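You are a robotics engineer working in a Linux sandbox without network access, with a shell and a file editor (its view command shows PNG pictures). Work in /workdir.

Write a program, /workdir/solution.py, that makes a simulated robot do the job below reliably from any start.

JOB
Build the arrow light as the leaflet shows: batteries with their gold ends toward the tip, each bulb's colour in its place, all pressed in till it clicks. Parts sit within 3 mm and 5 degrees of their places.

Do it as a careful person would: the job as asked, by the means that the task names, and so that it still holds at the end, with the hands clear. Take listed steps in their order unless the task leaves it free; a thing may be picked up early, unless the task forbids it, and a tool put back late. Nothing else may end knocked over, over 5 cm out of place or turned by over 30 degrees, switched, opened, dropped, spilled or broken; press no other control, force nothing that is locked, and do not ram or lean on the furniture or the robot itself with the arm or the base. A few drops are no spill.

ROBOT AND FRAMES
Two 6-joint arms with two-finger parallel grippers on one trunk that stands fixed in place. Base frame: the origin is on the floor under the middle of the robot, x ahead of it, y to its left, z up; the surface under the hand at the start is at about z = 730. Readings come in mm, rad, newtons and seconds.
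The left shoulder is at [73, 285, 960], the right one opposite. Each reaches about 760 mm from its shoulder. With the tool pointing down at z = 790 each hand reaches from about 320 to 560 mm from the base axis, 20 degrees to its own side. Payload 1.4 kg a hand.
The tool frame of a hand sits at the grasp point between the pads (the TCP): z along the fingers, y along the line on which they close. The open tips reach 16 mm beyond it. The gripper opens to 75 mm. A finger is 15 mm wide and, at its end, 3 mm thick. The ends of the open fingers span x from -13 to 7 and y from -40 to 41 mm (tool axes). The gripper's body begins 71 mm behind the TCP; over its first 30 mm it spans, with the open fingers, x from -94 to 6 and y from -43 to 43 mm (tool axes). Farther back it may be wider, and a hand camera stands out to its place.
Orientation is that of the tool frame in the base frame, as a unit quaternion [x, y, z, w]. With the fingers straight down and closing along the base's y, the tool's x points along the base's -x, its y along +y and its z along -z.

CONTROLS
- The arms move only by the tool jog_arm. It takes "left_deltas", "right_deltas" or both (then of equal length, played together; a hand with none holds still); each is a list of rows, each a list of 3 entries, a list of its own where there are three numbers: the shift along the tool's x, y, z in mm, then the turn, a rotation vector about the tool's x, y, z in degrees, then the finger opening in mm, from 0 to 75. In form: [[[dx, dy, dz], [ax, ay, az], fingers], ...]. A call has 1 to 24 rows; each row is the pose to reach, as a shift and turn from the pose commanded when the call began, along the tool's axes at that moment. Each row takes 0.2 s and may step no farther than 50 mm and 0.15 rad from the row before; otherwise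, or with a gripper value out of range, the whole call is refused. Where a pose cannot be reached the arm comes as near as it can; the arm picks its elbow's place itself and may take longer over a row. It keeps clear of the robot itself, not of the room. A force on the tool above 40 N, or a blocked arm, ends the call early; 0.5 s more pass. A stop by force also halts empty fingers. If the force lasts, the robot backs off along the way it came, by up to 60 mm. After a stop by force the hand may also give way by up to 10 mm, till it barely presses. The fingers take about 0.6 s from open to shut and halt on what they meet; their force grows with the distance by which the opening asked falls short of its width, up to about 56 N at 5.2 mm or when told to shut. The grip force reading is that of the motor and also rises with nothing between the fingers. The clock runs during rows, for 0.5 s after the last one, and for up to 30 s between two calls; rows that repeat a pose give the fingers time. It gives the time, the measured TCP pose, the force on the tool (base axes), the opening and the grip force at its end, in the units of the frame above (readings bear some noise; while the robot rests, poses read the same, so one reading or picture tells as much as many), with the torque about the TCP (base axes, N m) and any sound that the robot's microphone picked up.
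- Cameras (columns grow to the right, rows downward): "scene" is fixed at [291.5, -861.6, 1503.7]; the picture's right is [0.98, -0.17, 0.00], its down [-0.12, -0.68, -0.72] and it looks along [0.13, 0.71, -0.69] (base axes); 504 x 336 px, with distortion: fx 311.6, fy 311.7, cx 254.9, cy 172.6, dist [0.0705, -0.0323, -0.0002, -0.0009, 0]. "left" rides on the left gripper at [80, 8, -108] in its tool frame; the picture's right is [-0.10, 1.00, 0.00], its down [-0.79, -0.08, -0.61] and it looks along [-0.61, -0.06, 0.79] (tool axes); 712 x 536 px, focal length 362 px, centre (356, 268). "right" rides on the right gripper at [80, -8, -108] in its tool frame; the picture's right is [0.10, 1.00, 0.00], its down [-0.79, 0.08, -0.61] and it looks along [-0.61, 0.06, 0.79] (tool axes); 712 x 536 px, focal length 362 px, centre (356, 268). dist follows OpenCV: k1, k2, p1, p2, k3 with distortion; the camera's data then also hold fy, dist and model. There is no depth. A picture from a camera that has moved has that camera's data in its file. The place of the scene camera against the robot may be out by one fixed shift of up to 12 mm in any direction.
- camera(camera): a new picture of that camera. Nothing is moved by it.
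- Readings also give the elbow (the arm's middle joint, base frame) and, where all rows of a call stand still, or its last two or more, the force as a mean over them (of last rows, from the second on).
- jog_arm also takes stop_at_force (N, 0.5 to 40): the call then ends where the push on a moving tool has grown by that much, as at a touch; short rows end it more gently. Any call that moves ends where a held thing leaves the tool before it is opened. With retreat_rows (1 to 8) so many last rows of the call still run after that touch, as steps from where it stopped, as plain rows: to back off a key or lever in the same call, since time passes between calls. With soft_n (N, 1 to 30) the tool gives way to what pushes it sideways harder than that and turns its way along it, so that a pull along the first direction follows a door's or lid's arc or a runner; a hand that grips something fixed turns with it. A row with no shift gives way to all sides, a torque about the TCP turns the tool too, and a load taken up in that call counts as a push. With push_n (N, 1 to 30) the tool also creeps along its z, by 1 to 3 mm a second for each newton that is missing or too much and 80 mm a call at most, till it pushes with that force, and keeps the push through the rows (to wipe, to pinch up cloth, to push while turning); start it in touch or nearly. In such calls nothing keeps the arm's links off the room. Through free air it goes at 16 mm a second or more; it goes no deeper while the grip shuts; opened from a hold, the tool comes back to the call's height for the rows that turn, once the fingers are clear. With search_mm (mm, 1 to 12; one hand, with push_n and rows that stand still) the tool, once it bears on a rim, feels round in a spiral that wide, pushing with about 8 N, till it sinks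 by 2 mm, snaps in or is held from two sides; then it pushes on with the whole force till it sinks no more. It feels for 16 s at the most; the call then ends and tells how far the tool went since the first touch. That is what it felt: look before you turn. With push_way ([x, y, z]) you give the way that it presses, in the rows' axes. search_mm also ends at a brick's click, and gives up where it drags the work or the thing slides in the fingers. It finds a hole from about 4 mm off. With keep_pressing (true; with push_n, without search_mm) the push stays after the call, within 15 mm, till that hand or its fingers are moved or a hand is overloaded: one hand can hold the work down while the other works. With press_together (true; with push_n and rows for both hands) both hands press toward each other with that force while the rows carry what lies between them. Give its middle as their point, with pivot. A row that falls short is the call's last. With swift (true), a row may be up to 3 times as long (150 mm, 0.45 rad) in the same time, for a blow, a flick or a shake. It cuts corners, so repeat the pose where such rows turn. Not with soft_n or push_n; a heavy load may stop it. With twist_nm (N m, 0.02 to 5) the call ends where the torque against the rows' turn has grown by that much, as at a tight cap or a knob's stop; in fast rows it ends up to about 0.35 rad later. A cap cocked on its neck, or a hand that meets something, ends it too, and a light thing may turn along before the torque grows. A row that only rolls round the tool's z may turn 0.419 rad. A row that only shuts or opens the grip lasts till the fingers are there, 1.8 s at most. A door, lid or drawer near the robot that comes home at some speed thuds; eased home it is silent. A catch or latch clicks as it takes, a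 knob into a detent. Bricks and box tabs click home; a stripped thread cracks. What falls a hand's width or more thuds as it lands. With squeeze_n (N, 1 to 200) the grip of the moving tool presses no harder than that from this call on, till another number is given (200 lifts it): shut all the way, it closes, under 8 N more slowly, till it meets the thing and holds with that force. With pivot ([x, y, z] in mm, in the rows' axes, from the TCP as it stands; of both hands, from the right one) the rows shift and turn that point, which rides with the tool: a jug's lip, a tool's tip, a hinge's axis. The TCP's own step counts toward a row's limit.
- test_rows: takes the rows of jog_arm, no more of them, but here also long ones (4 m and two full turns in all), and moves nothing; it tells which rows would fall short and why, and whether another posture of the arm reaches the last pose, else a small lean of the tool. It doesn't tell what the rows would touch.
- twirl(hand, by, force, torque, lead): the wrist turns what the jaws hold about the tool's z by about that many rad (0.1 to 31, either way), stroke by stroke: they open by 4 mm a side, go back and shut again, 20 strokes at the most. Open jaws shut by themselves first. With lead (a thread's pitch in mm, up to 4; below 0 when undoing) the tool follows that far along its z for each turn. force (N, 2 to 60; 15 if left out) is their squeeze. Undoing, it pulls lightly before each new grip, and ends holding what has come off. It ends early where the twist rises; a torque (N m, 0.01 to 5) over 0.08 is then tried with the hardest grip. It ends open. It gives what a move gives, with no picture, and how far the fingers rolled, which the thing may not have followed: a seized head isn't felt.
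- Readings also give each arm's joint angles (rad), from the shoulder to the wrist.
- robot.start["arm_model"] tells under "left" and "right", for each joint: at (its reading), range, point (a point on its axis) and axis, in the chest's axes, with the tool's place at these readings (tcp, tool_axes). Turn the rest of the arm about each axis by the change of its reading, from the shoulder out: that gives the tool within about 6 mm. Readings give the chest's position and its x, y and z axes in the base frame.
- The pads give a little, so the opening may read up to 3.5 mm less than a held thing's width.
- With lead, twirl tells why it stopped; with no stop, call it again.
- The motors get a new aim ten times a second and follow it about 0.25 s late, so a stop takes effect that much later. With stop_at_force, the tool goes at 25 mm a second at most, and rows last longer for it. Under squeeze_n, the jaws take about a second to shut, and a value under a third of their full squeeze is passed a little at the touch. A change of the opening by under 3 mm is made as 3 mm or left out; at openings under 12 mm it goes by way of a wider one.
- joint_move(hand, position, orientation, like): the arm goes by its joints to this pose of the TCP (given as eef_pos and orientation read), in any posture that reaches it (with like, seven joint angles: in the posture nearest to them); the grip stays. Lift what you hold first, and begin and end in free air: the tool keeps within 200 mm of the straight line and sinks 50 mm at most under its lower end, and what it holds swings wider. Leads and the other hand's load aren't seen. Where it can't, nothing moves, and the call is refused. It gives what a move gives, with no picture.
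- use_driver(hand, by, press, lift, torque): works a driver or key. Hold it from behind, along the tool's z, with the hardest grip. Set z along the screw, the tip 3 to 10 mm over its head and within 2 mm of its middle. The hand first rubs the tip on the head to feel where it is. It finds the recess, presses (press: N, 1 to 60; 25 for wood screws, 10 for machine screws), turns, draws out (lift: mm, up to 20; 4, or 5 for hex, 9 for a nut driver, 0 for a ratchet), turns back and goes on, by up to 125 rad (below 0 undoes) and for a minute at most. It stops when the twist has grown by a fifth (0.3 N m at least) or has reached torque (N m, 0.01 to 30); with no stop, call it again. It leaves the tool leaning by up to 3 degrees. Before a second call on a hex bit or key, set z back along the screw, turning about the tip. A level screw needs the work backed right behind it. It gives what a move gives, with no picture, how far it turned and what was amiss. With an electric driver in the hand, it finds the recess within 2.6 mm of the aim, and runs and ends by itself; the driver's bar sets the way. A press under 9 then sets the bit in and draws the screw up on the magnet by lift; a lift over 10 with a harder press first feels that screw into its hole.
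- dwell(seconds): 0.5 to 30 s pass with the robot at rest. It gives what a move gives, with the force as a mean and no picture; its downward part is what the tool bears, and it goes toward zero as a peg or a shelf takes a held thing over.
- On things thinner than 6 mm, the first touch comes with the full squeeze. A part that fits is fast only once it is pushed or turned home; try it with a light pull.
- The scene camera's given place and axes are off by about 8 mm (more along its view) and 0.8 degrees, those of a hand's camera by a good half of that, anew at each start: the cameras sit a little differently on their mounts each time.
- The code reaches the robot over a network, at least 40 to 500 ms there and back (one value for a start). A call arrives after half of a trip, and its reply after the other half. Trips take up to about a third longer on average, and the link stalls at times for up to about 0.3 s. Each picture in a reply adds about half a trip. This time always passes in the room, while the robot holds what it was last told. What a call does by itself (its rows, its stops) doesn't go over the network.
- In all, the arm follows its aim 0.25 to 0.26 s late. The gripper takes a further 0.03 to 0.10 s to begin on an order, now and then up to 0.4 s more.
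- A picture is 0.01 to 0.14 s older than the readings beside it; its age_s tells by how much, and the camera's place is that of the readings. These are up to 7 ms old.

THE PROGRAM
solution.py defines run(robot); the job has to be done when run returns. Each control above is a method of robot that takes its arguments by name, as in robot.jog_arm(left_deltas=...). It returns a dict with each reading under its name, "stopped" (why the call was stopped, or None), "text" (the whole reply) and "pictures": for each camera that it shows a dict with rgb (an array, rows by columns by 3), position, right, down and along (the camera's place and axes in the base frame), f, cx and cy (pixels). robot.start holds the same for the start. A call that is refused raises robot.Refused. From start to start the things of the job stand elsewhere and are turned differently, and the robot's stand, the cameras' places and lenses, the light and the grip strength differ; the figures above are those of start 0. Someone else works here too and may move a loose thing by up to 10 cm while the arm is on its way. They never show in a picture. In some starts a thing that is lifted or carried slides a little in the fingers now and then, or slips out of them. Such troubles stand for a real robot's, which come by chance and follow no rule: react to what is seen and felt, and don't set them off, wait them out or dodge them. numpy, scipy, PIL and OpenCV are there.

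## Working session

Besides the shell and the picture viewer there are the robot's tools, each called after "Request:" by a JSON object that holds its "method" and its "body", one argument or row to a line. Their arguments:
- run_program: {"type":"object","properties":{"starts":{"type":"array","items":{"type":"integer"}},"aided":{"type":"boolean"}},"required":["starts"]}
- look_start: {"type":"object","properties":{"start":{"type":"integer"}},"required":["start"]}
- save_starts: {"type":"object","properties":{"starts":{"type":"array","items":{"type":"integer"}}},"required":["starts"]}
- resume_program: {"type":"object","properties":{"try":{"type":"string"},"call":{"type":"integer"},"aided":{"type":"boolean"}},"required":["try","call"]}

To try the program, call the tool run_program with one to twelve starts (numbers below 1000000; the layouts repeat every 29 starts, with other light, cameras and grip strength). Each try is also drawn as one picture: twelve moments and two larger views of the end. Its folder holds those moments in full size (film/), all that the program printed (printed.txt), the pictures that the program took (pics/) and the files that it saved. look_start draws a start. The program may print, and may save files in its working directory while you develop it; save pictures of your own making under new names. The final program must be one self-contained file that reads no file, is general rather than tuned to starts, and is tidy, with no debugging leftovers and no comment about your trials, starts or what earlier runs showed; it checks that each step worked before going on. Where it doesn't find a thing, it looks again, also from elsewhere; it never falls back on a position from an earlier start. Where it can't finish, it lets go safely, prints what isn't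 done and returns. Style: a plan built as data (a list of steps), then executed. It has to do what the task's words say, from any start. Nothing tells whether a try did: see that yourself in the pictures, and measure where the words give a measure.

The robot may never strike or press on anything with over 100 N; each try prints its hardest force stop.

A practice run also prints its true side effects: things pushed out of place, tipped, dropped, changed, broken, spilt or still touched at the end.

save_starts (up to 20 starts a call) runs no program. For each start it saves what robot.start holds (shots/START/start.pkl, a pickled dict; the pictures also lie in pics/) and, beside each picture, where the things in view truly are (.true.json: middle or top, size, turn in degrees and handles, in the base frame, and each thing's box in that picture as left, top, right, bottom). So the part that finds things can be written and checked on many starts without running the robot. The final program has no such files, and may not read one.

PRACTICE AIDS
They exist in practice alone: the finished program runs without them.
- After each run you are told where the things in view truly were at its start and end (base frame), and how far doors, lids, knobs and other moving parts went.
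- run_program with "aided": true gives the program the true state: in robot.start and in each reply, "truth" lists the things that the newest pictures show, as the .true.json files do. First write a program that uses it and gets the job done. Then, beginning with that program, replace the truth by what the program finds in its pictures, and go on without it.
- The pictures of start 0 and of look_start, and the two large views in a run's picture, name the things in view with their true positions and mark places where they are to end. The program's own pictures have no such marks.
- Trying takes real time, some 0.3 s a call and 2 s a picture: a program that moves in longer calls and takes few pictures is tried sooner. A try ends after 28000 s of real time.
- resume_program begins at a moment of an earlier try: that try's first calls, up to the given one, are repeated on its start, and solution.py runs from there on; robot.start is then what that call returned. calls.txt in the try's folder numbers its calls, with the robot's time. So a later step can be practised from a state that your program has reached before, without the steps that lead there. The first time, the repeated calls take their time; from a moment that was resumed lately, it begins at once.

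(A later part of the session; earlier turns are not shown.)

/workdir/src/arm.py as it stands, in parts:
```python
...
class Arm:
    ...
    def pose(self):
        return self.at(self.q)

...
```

Request:
{"method": "run_program", "body": {
  "starts": [0,7,10,12,17,23],
  "aided": true
}}

```text
start 0: the program ran to its end; ended at 550 s after 239 calls; force stops 0; side effects: none; picture: runs/029_start0/film.png
truly, at the start (base frame, mm): arrow light case middle [418.0, -65.0, 754.0], turned -168.0 degrees; teal arrow face middle [526.0, 248.0, 760.0], turned -87.0 degrees; white party plaque middle [588.0, -533.0, 746.0], turned 26.0 degrees; black switch knob middle [432.0, 371.0, 749.0], turned -87.0 degrees; blue and gold battery middle [611.0, -339.0, 746.0], turned -54.0 degrees; blue and gold battery middle [383.0, -378.0, 742.0], turned -156.0 degrees; red push-in bulb middle [502.0, -550.0, 743.0], turned -61.0 degrees; yellow push-in bulb middle [435.0, -253.0, 752.0], turned -40.0 degrees; blue push-in bulb middle [371.0, -494.0, 741.0], turned 141.0 degrees; red push-in bulb middle [344.0, -481.0, 741.0], turned 77.0 degrees; yellow push-in bulb middle [379.0, -301.0, 741.0], turned -150.0 degrees; blue push-in bulb middle [604.0, -397.0, 750.0], turned -24.0 degrees; red push-in bulb middle [580.0, -155.0, 741.0], turned 61.0 degrees; yellow push-in bulb middle [503.0, -250.0, 750.0], turned 63.0 degrees; blue push-in bulb middle [513.0, -441.0, 750.0], turned 43.0 degrees; arrow face board middle [526.0, 250.0, 740.0], turned -87.0 degrees
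truly, at the end (base frame, mm): arrow light case middle [415.0, -67.0, 754.0], turned -170.0 degrees; teal arrow face middle [526.0, 248.0, 760.0], turned -87.0 degrees; white party plaque middle [588.0, -533.0, 746.0], turned 26.0 degrees; black switch knob middle [432.0, 371.0, 749.0], turned -87.0 degrees; blue and gold battery middle [503.0, -37.0, 750.0], turned 98.0 degrees; blue and gold battery middle [451.0, -61.0, 755.0], turned -97.0 degrees; red push-in bulb middle [502.0, -550.0, 743.0], turned -61.0 degrees; yellow push-in bulb middle [435.0, -253.0, 752.0], turned -40.0 degrees; blue push-in bulb middle [371.0, -494.0, 741.0], turned 141.0 degrees; red push-in bulb middle [344.0, -481.0, 741.0], turned 77.0 degrees; yellow push-in bulb middle [379.0, -301.0, 741.0], turned -150.0 degrees; blue push-in bulb middle [604.0, -397.0, 750.0], turned -24.0 degrees; red push-in bulb middle [580.0, -155.0, 741.0], turned 61.0 degrees; yellow push-in bulb middle [503.0, -250.0, 750.0], turned 63.0 degrees; blue push-in bulb middle [513.0, -441.0, 750.0], turned 43.0 degrees; yellow birthday t-shirt middle [300.0, 519.0, 758.0], its own corners (two of the hem, then the upper outer ends) [[237.0, 537.0, 732.0], [266.0, 450.0, 732.0], [296.0, 423.0, 731.0], [256.0, 601.0, 731.0]], the middle of its top edge [400.0, 498.0, 732.0], 20% lying open
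battery at the tail: stopped in row 4 (right hand): the held thing left the tool; the commanded pose is now the measured one
battery at the tail: the battery at the tail is not in its place
battery at the tail: nowhere to lay the battery
battery at the tail: no way to take the battery
battery at the tail: the battery cannot go in as it is held
battery at the tail: the battery cannot go in as it is held
battery at the tail: the fingers did not get down round the battery
battery at the tail: no way to take the battery
battery at the tail: nowhere to lay the battery
battery at the tail: nowhere to lay the battery
GAVE UP battery at the tail
clicked 0 clock 550.2 cpu 40

start 7: the program ran to its end; ended at 204 s after 112 calls; force stops 0; side effects: none; picture: runs/029_start7/film.png
truly, at the start (base frame, mm): arrow light case middle [500.0, 180.0, 754.0], turned -90.0 degrees; teal arrow face middle [490.0, 493.0, 760.0], turned -86.0 degrees; white party plaque middle [543.0, -231.0, 746.0], turned -89.0 degrees; black switch knob middle [393.0, 614.0, 749.0], turned -86.0 degrees; blue and gold battery middle [665.0, -86.0, 737.0], turned 43.0 degrees; blue and gold battery middle [571.0, 20.0, 737.0], turned 177.0 degrees; red push-in bulb middle [424.0, -334.0, 741.0], turned -81.0 degrees; yellow push-in bulb middle [472.0, 35.0, 741.0], turned 71.0 degrees; blue push-in bulb middle [485.0, -229.0, 762.0], turned -89.0 degrees; red push-in bulb middle [484.0, -119.0, 762.0], turned -89.0 degrees; yellow push-in bulb middle [593.0, -113.0, 750.0], turned -155.0 degrees; blue push-in bulb middle [399.0, -111.0, 750.0], turned 118.0 degrees; red push-in bulb middle [591.0, -209.0, 750.0], turned -61.0 degrees; yellow push-in bulb middle [387.0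, -40.0, 743.0], turned -129.0 degrees; blue push-in bulb middle [585.0, -271.0, 750.0], turned 151.0 degrees; bulb board middle [512.0, -146.0, 741.0], turned -89.0 degrees
truly, at the end (base frame, mm): arrow light case middle [293.0, 40.0, 754.0], turned 84.0 degrees; teal arrow face middle [490.0, 493.0, 760.0], turned -86.0 degrees; white party plaque middle [543.0, -231.0, 746.0], turned -89.0 degrees; black switch knob middle [393.0, 614.0, 749.0], turned -86.0 degrees; blue and gold battery middle [665.0, -86.0, 737.0], turned 43.0 degrees; red push-in bulb middle [424.0, -334.0, 741.0], turned -81.0 degrees; yellow push-in bulb middle [472.0, 35.0, 741.0], turned 71.0 degrees; red push-in bulb middle [484.0, -119.0, 762.0], turned -89.0 degrees; blue push-in bulb middle [398.0, -111.0, 750.0], turned 119.0 degrees; yellow push-in bulb middle [387.0, -40.0, 743.0], turned -129.0 degrees; blue push-in bulb middle [585.0, -271.0, 750.0], turned 151.0 degrees; arrow face board middle [489.0, 495.0, 740.0], turned -86.0 degrees; yellow birthday t-shirt middle [300.0, 769.0, 758.0], its own corners (two of the hem, then the upper outer ends) [[237.0, 787.0, 732.0], [266.0, 700.0, 732.0], [296.0, 673.0, 731.0], [256.0, 851.0, 731.0]], the middle of its top edge [400.0, 748.0, 732.0], 20% lying open
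battery at the tail: no way to take the battery
battery at the tail: no way to take the battery
battery at the tail: no way to take the battery
battery at the tail: no way to take the battery
battery at the tail: no way to take the battery
battery at the tail: no way to take the battery
battery at the tail: no way to take the battery
battery at the tail: no way to take the battery
battery at the tail: no way to take the battery
battery at the tail: no way to take the battery
GAVE UP battery at the tail
clicked 0 clock 203.6 cpu 24

start 10: the program ran to its end; ended at 1399 s after 893 calls; force stops 0; side effects: none; picture: runs/029_start10/film.png
truly, at the start (base frame, mm): arrow light case middle [556.0, -63.0, 754.0], turned -91.0 degrees; teal arrow face middle [533.0, 246.0, 760.0], turned -90.0 degrees; white party plaque middle [652.0, -395.0, 746.0], turned -109.0 degrees; black switch knob middle [523.0, 419.0, 740.0], turned 88.0 degrees; blue and gold battery middle [563.0, -404.0, 746.0], turned -179.0 degrees; blue and gold battery middle [433.0, -493.0, 737.0], turned 72.0 degrees; red push-in bulb middle [565.0, -472.0, 750.0], turned -127.0 degrees; yellow push-in bulb middle [553.0, -526.0, 750.0], turned 176.0 degrees; blue push-in bulb middle [639.0, -501.0, 750.0], turned -110.0 degrees; red push-in bulb middle [532.0, -368.0, 762.0], turned -90.0 degrees; yellow push-in bulb middle [419.0, -248.0, 741.0], turned 179.0 degrees; blue push-in bulb middle [480.0, -340.0, 762.0], turned -90.0 degrees; red push-in bulb middle [515.0, -272.0, 750.0], turned 19.0 degrees; yellow push-in bulb middle [633.0, -577.0, 741.0], turned -62.0 degrees; blue push-in bulb middle [648.0, -250.0, 750.0], turned -10.0 degrees; bulb board middle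 [560.0, -395.0, 741.0], turned -90.0 degrees
truly, at the end (base frame, mm): arrow light case middle [366.0, 13.0, 754.0], turned -48.0 degrees; teal arrow face middle [366.0, 13.0, 773.0], turned -48.0 degrees; white party plaque middle [652.0, -395.0, 746.0], turned -109.0 degrees; black switch knob middle [299.0, 344.0, 740.0], turned -70.0 degrees; red push-in bulb middle [565.0, -472.0, 750.0], turned -125.0 degrees; yellow push-in bulb middle [552.0, -526.0, 750.0], turned 178.0 degrees; blue push-in bulb middle [639.0, -501.0, 750.0], turned -109.0 degrees; red push-in bulb middle [532.0, -368.0, 762.0], turned -90.0 degrees; yellow push-in bulb middle [419.0, -248.0, 741.0], turned 179.0 degrees; blue push-in bulb middle [480.0, -340.0, 762.0], turned -90.0 degrees; red push-in bulb middle [515.0, -271.0, 750.0], turned 21.0 degrees; yellow push-in bulb middle [633.0, -577.0, 741.0], turned -62.0 degrees; blue push-in bulb middle [723.0, -202.0, 741.0], turned -75.0 degrees; yellow birthday t-shirt middle [350.0, 519.0, 758.0], its own corners (two of the hem, then the upper outer ends) [[287.0, 537.0, 732.0], [316.0, 450.0, 732.0], [346.0, 423.0, 731.0], [306.0, 601.0, 731.0]], the middle of its top edge [450.0, 498.0, 732.0], 20% lying open; bulb board middle [560.0, -395.0, 741.0], turned -90.0 degrees; arrow face board middle [533.0, 249.0, 740.0], turned -90.0 degrees
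battery at the tail: the battery cannot go in as it is held
battery at the tail: stopped in row 4 (right hand): the held thing left the tool; the commanded pose is now the measured one
battery in the middle: no way to take the battery
knob: the knob does not go in
knob: stopped in row 9 (left hand): the held thing left the tool; the commanded pose is now the measured one
knob: the knob is not where it was
knob: the knob is not where it was
knob: no knob is to be seen
knob: no knob is to be seen
GAVE UP knob
clicked 2 clock 1398.7 cpu 129

start 12: the program ran to its end; ended at 380 s after 199 calls; force stops 0; side effects: none; picture: runs/029_start12/film.png
truly, at the start (base frame, mm): arrow light case middle [500.0, 81.0, 754.0], turned -90.0 degrees; teal arrow face middle [493.0, 406.0, 760.0], turned -94.0 degrees; white party plaque middle [630.0, -308.0, 744.0], turned -121.0 degrees; black switch knob middle [416.0, 540.0, 749.0], turned -94.0 degrees; blue and gold battery middle [534.0, -326.0, 746.0], turned -33.0 degrees; blue and gold battery middle [629.0, -222.0, 744.0], turned 175.0 degrees; red push-in bulb middle [592.0, -168.0, 750.0], turned 111.0 degrees; yellow push-in bulb middle [377.0, -150.0, 741.0], turned -149.0 degrees; blue push-in bulb middle [543.0, -56.0, 741.0], turned 33.0 degrees; red push-in bulb middle [533.0, -397.0, 744.0], turned -16.0 degrees; yellow push-in bulb middle [469.0, -369.0, 750.0], turned 32.0 degrees; blue push-in bulb middle [430.0, -190.0, 762.0], turned -90.0 degrees; red push-in bulb middle [487.0, -109.0, 750.0], turned 96.0 degrees; yellow push-in bulb middle [388.0, -88.0, 743.0], turned 136.0 degrees; blue push-in bulb middle [400.0, -274.0, 750.0], turned 155.0 degrees; arrow face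 board middle [494.0, 408.0, 740.0], turned -94.0 degrees
truly, at the end (base frame, mm): arrow light case middle [322.0, 0.0, 754.0], turned 72.0 degrees; teal arrow face middle [493.0, 406.0, 760.0], turned -94.0 degrees; white party plaque middle [630.0, -309.0, 744.0], turned -123.0 degrees; black switch knob middle [416.0, 540.0, 749.0], turned -94.0 degrees; blue and gold battery middle [292.0, -89.0, 757.0], turned 74.0 degrees; blue and gold battery middle [646.0, -239.0, 737.0], turned -129.0 degrees; yellow push-in bulb middle [377.0, -150.0, 741.0], turned -149.0 degrees; blue push-in bulb middle [543.0, -56.0, 741.0], turned 33.0 degrees; red push-in bulb middle [533.0, -397.0, 744.0], turned -16.0 degrees; yellow push-in bulb middle [469.0, -369.0, 750.0], turned 30.0 degrees; blue push-in bulb middle [430.0, -190.0, 762.0], turned -90.0 degrees; red push-in bulb middle [487.0, -109.0, 750.0], turned 95.0 degrees; yellow push-in bulb middle [388.0, -88.0, 743.0], turned 136.0 degrees; blue push-in bulb middle [399.0, -274.0, 750.0], turned 162.0 degrees; yellow birthday t-shirt middle [300.0, 669.0, 758.0], its own corners (two of the hem, then the upper outer ends) [[237.0, 687.0, 732.0], [266.0, 600.0, 732.0], [296.0, 573.0, 731.0], [256.0, 751.0, 731.0]], the middle of its top edge [400.0, 648.0, 732.0], 20% lying open; arrow face board middle [494.0, 408.0, 740.0], turned -94.0 degrees
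The battery at the tail is in place and pressed, but no click was heard.
battery in the middle: nowhere to lay the battery
battery in the middle: nowhere to lay the battery
battery in the middle: no way to take the battery
battery in the middle: no way to take the battery
battery in the middle: no way to take the battery
battery in the middle: no way to take the battery
battery in the middle: no way to take the battery
battery in the middle: no way to take the battery
battery in the middle: no way to take the battery
battery in the middle: no way to take the battery
GAVE UP battery in the middle
clicked 0 clock 379.4 cpu 28

start 17: the program ran to its end; ended at 1070 s after 592 calls; force stops 1, the hardest at 40 N; side effects: none; picture: runs/029_start17/film.png
truly, at the start (base frame, mm): arrow light case middle [415.0, 78.0, 754.0], turned -5.0 degrees; teal arrow face middle [482.0, 382.0, 760.0], turned -99.0 degrees; white party plaque middle [396.0, -403.0, 744.0], turned -92.0 degrees; black switch knob middle [415.0, 521.0, 749.0], turned -99.0 degrees; blue and gold battery middle [515.0, -150.0, 746.0], turned -92.0 degrees; blue and gold battery middle [389.0, -140.0, 743.0], turned -163.0 degrees; red push-in bulb middle [447.0, -403.0, 743.0], turned -133.0 degrees; yellow push-in bulb middle [565.0, -462.0, 741.0], turned 53.0 degrees; blue push-in bulb middle [598.0, -151.0, 750.0], turned -143.0 degrees; red push-in bulb middle [481.0, -220.0, 762.0], turned -91.0 degrees; yellow push-in bulb middle [597.0, -237.0, 752.0], turned -157.0 degrees; blue push-in bulb middle [632.0, -365.0, 745.0], turned 1.0 degrees; red push-in bulb middle [558.0, -284.0, 751.0], turned 149.0 degrees; yellow push-in bulb middle [324.0, -195.0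, 741.0], turned -22.0 degrees; blue push-in bulb middle [371.0, -288.0, 741.0], turned -153.0 degrees; arrow face board middle [483.0, 384.0, 740.0], turned -99.0 degrees
truly, at the end (base frame, mm): arrow light case middle [370.0, 19.0, 754.0], turned -36.0 degrees; teal arrow face middle [369.0, 19.0, 773.0], turned -36.0 degrees; white party plaque middle [317.0, 57.0, 775.0], turned -36.0 degrees; black switch knob middle [412.0, -12.0, 778.0], turned -131.0 degrees; red push-in bulb middle [377.0, 54.0, 781.0], turned -95.0 degrees; yellow push-in bulb middle [337.0, 83.0, 781.0], turned 47.0 degrees; blue push-in bulb middle [597.0, -151.0, 750.0], turned -144.0 degrees; red push-in bulb middle [258.0, 59.0, 781.0], turned 64.0 degrees; yellow push-in bulb middle [699.0, -231.0, 741.0], turned 16.0 degrees; blue push-in bulb middle [674.0, -284.0, 741.0], turned 167.0 degrees; red push-in bulb middle [379.0, -53.0, 781.0], turned -48.0 degrees; yellow push-in bulb middle [298.0, 30.0, 781.0], turned 152.0 degrees; blue push-in bulb middle [371.0, -288.0, 741.0], turned -153.0 degrees; yellow birthday t-shirt middle [300.0, 669.0, 758.0], its own corners (two of the hem, then the upper outer ends) [[237.0, 687.0, 732.0], [266.0, 600.0, 732.0], [296.0, 573.0, 731.0], [256.0, 751.0, 731.0]], the middle of its top edge [400.0, 648.0, 732.0], 20% lying open; arrow face board middle [483.0, 384.0, 740.0], turned -99.0 degrees; bulb board middle [509.0, -248.0, 741.0], turned -91.0 degrees
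red bulb on the wing: nowhere to lay the red
yellow bulb left of the plaque: no way to take the yellow
yellow bulb at the tip: no way to take the yellow
yellow bulb at the tip: no way to take the yellow
yellow bulb at the tip: no way to take the yellow
yellow bulb at the tip: no way to take the yellow
yellow bulb at the tip: no way to take the yellow
yellow bulb at the tip: no way to take the yellow
yellow bulb at the tip: no way to take the yellow
yellow bulb at the tip: no way to take the yellow
yellow bulb at the tip: no way to take the yellow
yellow bulb at the tip: no way to take the yellow
GAVE UP yellow bulb at the tip
clicked 9 clock 1070.2 cpu 45

start 23: the program ran to its end; ended at 1420 s after 735 calls; force stops 1, the hardest at 40 N; side effects: none; picture: runs/029_start23/film.png
truly, at the start (base frame, mm): arrow light case middle [462.0, 93.0, 754.0], turned -159.0 degrees; teal arrow face middle [501.0, 430.0, 760.0], turned -79.0 degrees; white party plaque middle [540.0, -330.0, 746.0], turned -90.0 degrees; black switch knob middle [390.0, 538.0, 749.0], turned -79.0 degrees; blue and gold battery middle [506.0, -174.0, 746.0], turned -145.0 degrees; blue and gold battery middle [612.0, -379.0, 746.0], turned -179.0 degrees; red push-in bulb middle [430.0, -355.0, 762.0], turned -90.0 degrees; yellow push-in bulb middle [472.0, -117.0, 750.0], turned 43.0 degrees; blue push-in bulb middle [377.0, -200.0, 741.0], turned 131.0 degrees; red push-in bulb middle [333.0, -151.0, 741.0], turned 39.0 degrees; yellow push-in bulb middle [600.0, -249.0, 750.0], turned 95.0 degrees; blue push-in bulb middle [438.0, -438.0, 741.0], turned -44.0 degrees; red push-in bulb middle [580.0, -159.0, 750.0], turned 102.0 degrees; yellow push-in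 bulb middle [622.0, -58.0, 741.0], turned 21.0 degrees; blue push-in bulb middle [584.0, -321.0, 750.0], turned -180.0 degrees; arrow face board middle [501.0, 432.0, 740.0], turned -79.0 degrees
truly, at the end (base frame, mm): arrow light case middle [342.0, 60.0, 754.0], turned 132.0 degrees; teal arrow face middle [342.0, 61.0, 776.0], turned 132.0 degrees; white party plaque middle [385.0, 13.0, 781.0], turned 133.0 degrees; black switch knob middle [307.0, 99.0, 780.0], turned -93.0 degrees; red push-in bulb middle [432.0, -360.0, 762.0], turned -87.0 degrees; yellow push-in bulb middle [462.0, -117.0, 750.0], turned 54.0 degrees; blue push-in bulb middle [371.0, -201.0, 741.0], turned 116.0 degrees; red push-in bulb middle [333.0, -151.0, 741.0], turned 39.0 degrees; yellow push-in bulb middle [597.0, -244.0, 750.0], turned 91.0 degrees; blue push-in bulb middle [438.0, -438.0, 741.0], turned -44.0 degrees; red push-in bulb middle [572.0, -155.0, 750.0], turned 94.0 degrees; yellow push-in bulb middle [622.0, -58.0, 741.0], turned 21.0 degrees; blue push-in bulb middle [583.0, -318.0, 750.0], turned 177.0 degrees; yellow birthday t-shirt middle [300.0, 669.0, 758.0], its own corners (two of the hem, then the upper outer ends) [[237.0, 687.0, 732.0], [266.0, 600.0, 732.0], [296.0, 573.0, 731.0], [256.0, 751.0, 731.0]], the middle of its top edge [400.0, 648.0, 732.0], 20% lying open; arrow face board middle [501.0, 432.0, 740.0], turned -79.0 degrees; bulb board middle [506.0, -246.0, 741.0], turned -87.0 degrees
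battery at the tail: nowhere to lay the battery
battery at the tail: nowhere to lay the battery
battery at the tail: nowhere to lay the battery
The battery at the tail is in place and pressed, but no click was heard.
The knob is in place and pressed, but no click was heard.
plaque: the plaque does not go in
plaque: the case is not to be seen
plaque: the case is not to be seen
plaque: the case is not to be seen
plaque: the case is not to be seen
plaque: the case is not to be seen
plaque: the case is not to be seen
plaque: the case is not to be seen
plaque: the case is not to be seen
plaque: the case is not to be seen
GAVE UP plaque
clicked 1 clock 1420.4 cpu 181
```

```bash
cd /workdir; cat > tr.sh <<'E'
#!/bin/bash
# run start from to [filter]
awk -v a=$3 -v b=$4 '$1+0>=a && $1+0<=b && $1 ~ /^[0-9]+$/' runs/$(printf %03d $1)_start$2/trace.txt | grep -v -E "${5:-XXXX}" | sed -E "s/\['attempt.*, ('[^']*', '[^']*')\]/\1/; s/the commanded pose.*//; s/  +/ /g" | cut -c1-175
E
chmod +x tr.sh; ./tr.sh 29 0 44 135 "look . \[\]|look . \['board'\]"
```

```text
 47 123 inspect battery [ 612.3 -338.5 741.1] ax[0.55, -0.8, 0.23] flat=False s41 err[ 1.3 0.5 -4.9]
 51 134 close_on right battery [ 609.4 -337.3 745.3] ax[0.58, -0.8, 0.13] flat=False s41 err[-1.6 1.7 -0.7] tool [ 616.5 -346.4 759.5] lean-20 roll0 yaw116 cost 8.2 hold (0, 0
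 54 140 reach [ 1.2 -0.2 -0.7] F0.0
 56 145 reach [ 0.4 -0.1 -0.4] F0.9
 56 145 height_over -0.1 F[ 0.4 -0.5 0.9]
 58 150 close_on width 13.3 G [-15.6 0. 8.8] z[0.98, -0.0, 0.22] x[-0.22, -0.01, 0.98]
 59 150 feel w13.3 [-14.5 0.1 10. ] z[0.97, -0.0, 0.24] x[-0.24, -0.01, 0.97] err[-0.9 1.6 0. ]
 59 150 set_aside 
 62 157 feel w13.3 [-18.3 0.1 14.3] z[0.96, 0.0, 0.29] x[-0.29, -0.01, 0.96] err[-3. 5.8 -4.6]
 63 160 reach [0.8 0.3 1.3] F1.0
 66 167 set_aside battery [ 280. -250. 737.] ax[0.17, -0.98, 0.0] flat=False s1000
 69 170 look r ['case'] (417.1,-64.7,-167.5) err[-0.9 0.3 0. ] dyaw0.5
 69 170 inspect battery [ 282.8 -249.7 735.6] ax[0.18, -0.98, 0.11] flat=False s39 err[-1.2 2.3 -1.4]
 72 175 look r ['case'] (417.1,-64.7,-167.5) err[-0.9 0.3 0. ] dyaw0.5
 72 175 close_on right battery [ 283.2 -249.4 736.2] ax[0.18, -0.98, 0.09] flat=False s39 err[-0.8 2.6 -0.8] tool [ 283.5 -251.4 748.7] lean0 roll0 yaw101 cost 2.8 hold (0, 0,
 73 178 reach [ 0.3 -0.1 1.6] F1.3
 74 181 reach [-0.4 0.5 0.6] F1.1
 74 181 height_over 0.8 F[-0.3 -0.2 1.1]
 76 186 close_on width 13.0 G [-1.1 -0. 12.9] z[1.0, 0.0, -0.09] x[0.09, 0.01, 1.0]
 77 186 look r ['case'] (417.2,-64.7,-167.5) err[-0.8 0.3 0. ] dyaw0.5
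 77 186 feel w13.0 [ 0.7 0.1 13.7] z[1.0, 0.0, -0.07] x[0.07, 0.01, 1.0] err[-0.6 0.5 -0.1]
 78 189 # STOP stopped in row 4 (right hand): the held thing left the tool; 
 78 189 FAILED stopped in row 4 (right hand): the held thing left the tool; 
 78 189 recover held True width 0.0
 79 190 drop_it 
 84 198 look r ['case'] (417.2,-64.6,-167.5) err[-0.8 0.4 0. ] dyaw0.5
 84 198 inspect battery [ 295.6 -244.2 736.1] ax[0.09, -1.0, 0.0] flat=True s40 err[-0.4 0.8 -0.9]
 87 203 look r ['case'] (417.2,-64.6,-167.5) err[-0.8 0.4 0. ] dyaw0.5
 87 203 close_on right battery [ 295.4 -243.1 735.6] ax[0.09, -1.0, 0.0] flat=True s40 err[-0.6 1.9 -1.4] tool [ 295.7 -246.1 747.8] lean5 roll0 yaw95 cost 3.1 hold (0, 0, 0) 
 88 206 reach [-0.3 -0.4 -0.2] F1.4
 89 209 reach [ 0.2 0.1 -0.4] F1.6
 89 209 height_over 0.1 F[0.6 0.6 1.6]
 91 214 close_on width 13.0 G [-1.9 0. 12. ] z[1.0, 0.0, -0.09] x[0.09, 0.0, 1.0]
 92 214 look r ['case'] (417.3,-64.6,-167.5) err[-0.7 0.4 0. ] dyaw0.5
 92 214 feel w13.0 [ 0.1 0. 12.5] z[1.0, 0.0, -0.09] x[0.09, 0.0, 1.0] err[-0.4 1. -0. ]
 95 222 look r ['case'] (416.7,-64.2,-167.6) err[-1.3 0.8 0. ] dyaw0.4
 95 222 feel w13.0 [ 0. 0. 12.6] z[1.0, -0.0, -0.08] x[0.08, 0.0, 1.0] err[ 0.3 1.3 -1. ]
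 95 222 lower [507.3 -45.6 769.5] lean4 roll6 yaw12
 98 229 reach [-2.5 -0.3 -2.8] F-0.6
 99 231 height_over 3.1 F[2.1 1. 5.8]
 100 233 height_over 4.4 F[2.2 0.6 0.4]
 100 233 push (9,) {'search_mm': 5}
 101 253 height_over -1.3 F[-5.3 -4.2 7.3]
 102 254 height_over 0.7 F[2.2 1.5 3.2]
 102 254 lower True h0.7 off[16.3 14.2]
 104 259 press_home hard False
 107 263 look r ['case'] (415.8,-64.4,-167.6) err[-2.2 0.6 0. ] dyaw0.4
 107 263 shows False err[-17.9 -19.3 -3. ]
 110 270 look r ['case'] (416.1,-64.1,-167.6) err[-1.9 0.9 0. ] dyaw0.4
 110 270 shows False err[-17.5 -19. -3. ]
 114 282 look r ['case'] (415.8,-64.1,-167.5) err[-2.2 0.9 0. ] dyaw0.5
 114 282 shows False err[-17.9 -18.9 -3. ]
 118 291 look r ['case'] (415.6,-64.2,-167.6) err[-2.4 0.8 0. ] dyaw0.4
 118 291 shows False err[-18.1 -19.1 -3. ]
 118 291 FAILED the battery at the tail is not in its place 'press_home:2119', 'confirm:2096'
 118 291 recover held False width 8.1
 121 296 look r ['case'] (415.3,-64.3,-167.7) err[-2.7 0.7 0. ] dyaw0.3
 121 296 inspect battery [524.3 -23.4 749.5] ax[-0.97, -0.1, 0.24] flat=False s24 err[-0.7 1.6 -4.5]
 124 302 look r ['case'] (423.6,-59.2,-167.4) err[5.6 5.8 0. ] dyaw0.6
 128 313 look r ['case'] (411.8,-65.1,-167.4) err[-6.2 -0.1 0. ] dyaw0.6
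 128 313 close_on right battery [518.5 -24.7 755.8] ax[-0.94, -0.11, 0.31] flat=False s24 err[-6.5 0.3 1.8] tool [498. -28.4 770.2] lean28 roll0 yaw17 cost 11.4 hold (0, 0, 14
 130 318 reach [ 1.3 -0.5 0.4] F-0.5
 131 320 reach [-0.1 -0.6 0.5] F2.9
 131 320 height_over 1.3 F[-0.6 -0.5 2.9]
 133 325 close_on width 13.0 G [-11.3 -0. 23. ] z[0.69, 0.0, -0.72] x[0.72, 0.05, 0.69]
 134 325 look r ['case'] (411.6,-65.6,-167.3) err[-6.4 -0.6 0. ] dyaw0.7
 134 325 feel w13.0 [-10.6 -0.2 23.1] z[0.68, 0.0, -0.73] x[0.73, 0.05, 0.68] err[-7.6 -0.8 1. ]
 134 325 set_aside 
 134 325 FAILED nowhere to lay the battery 'new:2243', 'set_aside:1989'
 134 325 recover held True width 13.0
 135 329 set_aside 
 135 329 drop_it 
 135 329 push (3,) {}
```

```bash
cd /workdir; ./tr.sh 29 12 44 150 "look . \[\]|look . \['board'\]|reach" | cut -c1-165
```

```text
 50 112 look l ['case'] (500.3,80.7,-89.8) err[ 0.3 -0.3 0. ] dyaw0.2
 50 112 close_on left case [500.3 80.7 730. ] ax[0.0, -1.0, 0.0] flat=False s0 err[ 0.3 -0.3 0. ] dyaw0.2 tool [539.5 93.1 757.8] lean5 roll0 yaw90 cost 3.4 hold (-1
 52 117 height_over 1.2 F[-0.1 0.2 0.5]
 54 122 close_on width 31.3 G [13.2 39.2 27.5] z[-0.09, -0.0, -1.0] x[1.0, 0.0, -0.09]
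 64 148 find_case 
 67 152 look l ['board', 'case'] (322.4,-0.4,71.9) err[ 0.4 -0.4 0. ] dyaw-0.1
 67 152 ======== 1 battery at the tail cpu 18
 76 171 inspect battery [ 534.9 -326. 746. ] ax[0.83, -0.55, 0.0] flat=True s42 err[ 0.9 0. -0. ]
 79 178 close_on right battery [ 535.9 -326.6 745.7] ax[0.83, -0.55, -0.0] flat=True s42 err[ 1.9 -0.6 -0.3] tool [ 533.3 -324.9 757.9] lean5 roll0 yaw-34 cost 3.2 h
 85 188 height_over 1.6 F[-0.3 0.5 0.3]
 87 193 close_on width 13.0 G [-1.1 -0. 13.9] z[-1.0, -0.0, 0.1] x[0.1, -0.01, 1.0]
 88 193 feel w13.0 [ 0.4 0.2 14.2] z[-0.99, -0.0, 0.17] x[0.17, -0.01, 0.99] err[ 2. -0.4 -0.4]
 92 202 look r ['case'] (321.9,-0.3,71.9) err[-0.1 -0.3 0. ] dyaw-0.1
 92 202 feel w13.0 [ 0.2 0.5 14.9] z[-0.98, 0.01, 0.17] x[0.17, -0.01, 0.98] err[ 0.4 0.1 -2.1]
 92 202 lower [292.7 -91.7 771.7] lean10 roll0 yaw71
 94 207 height_over 8.3 F[0.2 0. 6.8]
 94 207 push (9,) {'search_mm': 5}
 95 212 # STOP stopped in row 3 (right hand): it sank and bears again, or is held from two sides; 
 95 212 height_over -1.9 F[-0.3 0.5 2.8]
 96 213 height_over -2.5 F[-0.7 0.1 0.1]
 96 213 lower True h-2.5 off[ 1.7 -0.3]
 98 217 press_home hard False
 101 221 look r ['case'] (321.9,-0.5,71.9) err[-0.1 -0.5 0. ] dyaw-0.1
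 101 221 shows True err[-0.2 -0.4 -7. ]
 104 227 height_over 3.8 F[-0.4 -0.7 6. ]
 105 228 height_over 4.8 F[ 0.9 -0.4 11.6]
 106 230 height_over 5.9 F[ 1.3 -0.4 17.8]
 107 231 height_over 7.1 F[ 0.7 0.6 23.5]
 109 235 press_home clicked False
 109 235 press_home hard True
 112 238 look r ['case'] (322.4,-0.8,71.7) err[ 0.4 -0.8 0. ] dyaw-0.3
 112 238 shows True err[ 1.1 -0.5 -6. ]
 115 244 height_over 5.4 F[-0.5 0.5 5.8]
 116 245 height_over 7.1 F[ 0.7 -1. 13.6]
 116 245 height_over 7.1 F[ 0.7 -1. 13.6]
 118 249 press_home clicked False
 118 249 press_home hard True
 121 252 look r ['case'] (322.4,-0.8,71.6) err[ 0.4 -0.8 0. ] dyaw-0.4
 121 252 shows True err[ 1. -0.6 -6. ]
 124 258 height_over 3.7 F[ 0.5 -0.4 6.4]
 125 259 height_over 4.7 F[ 0.8 0.1 12. ]
 126 261 height_over 6.1 F[ 0.9 0. 17.5]
 127 262 height_over 7.3 F[ 0.8 0.3 23.3]
 127 262 height_over 7.3 F[ 0.8 0.3 23.3]
 129 266 press_home clicked False
 132 270 look r ['case'] (321.7,-1.0,71.9) err[-0.3 -1. 0. ] dyaw-0.1
 132 270 shows True err[ 0.7 -0.9 -6. ]
 132 270 ======== 2 battery in the middle cpu 20
 136 279 inspect battery [ 632.8 -222.5 744.9] ax[-0.94, 0.1, 0.31] flat=False s29 err[ 3.8 -0.5 0.9]
 139 285 close_on right battery [ 626.2 -222.1 748.1] ax[-0.95, 0.06, 0.31] flat=False s29 err[-2.8 -0.1 4.1] tool [ 620. -222.8 755.5] lean28 roll0 yaw6 cost 3.2 ho
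 142 291 height_over 3.2 F[-2. -0.4 4.4]
 144 296 close_on width 13.0 G [-1.4 -0. 11.5] z[0.69, 0.0, -0.72] x[0.72, 0.05, 0.69]
 145 296 feel w13.0 [-1.2 -0.5 11.6] z[0.71, -0.01, -0.7] x[0.7, 0.05, 0.71] err[-2.8 0.5 6.3]
 145 296 set_aside 
 145 296 FAILED nowhere to lay the battery 'new:2243', 'set_aside:1989'
 145 296 recover held True width 13.0
 146 299 set_aside 
 146 299 drop_it 
 146 299 push (3,) {}
```

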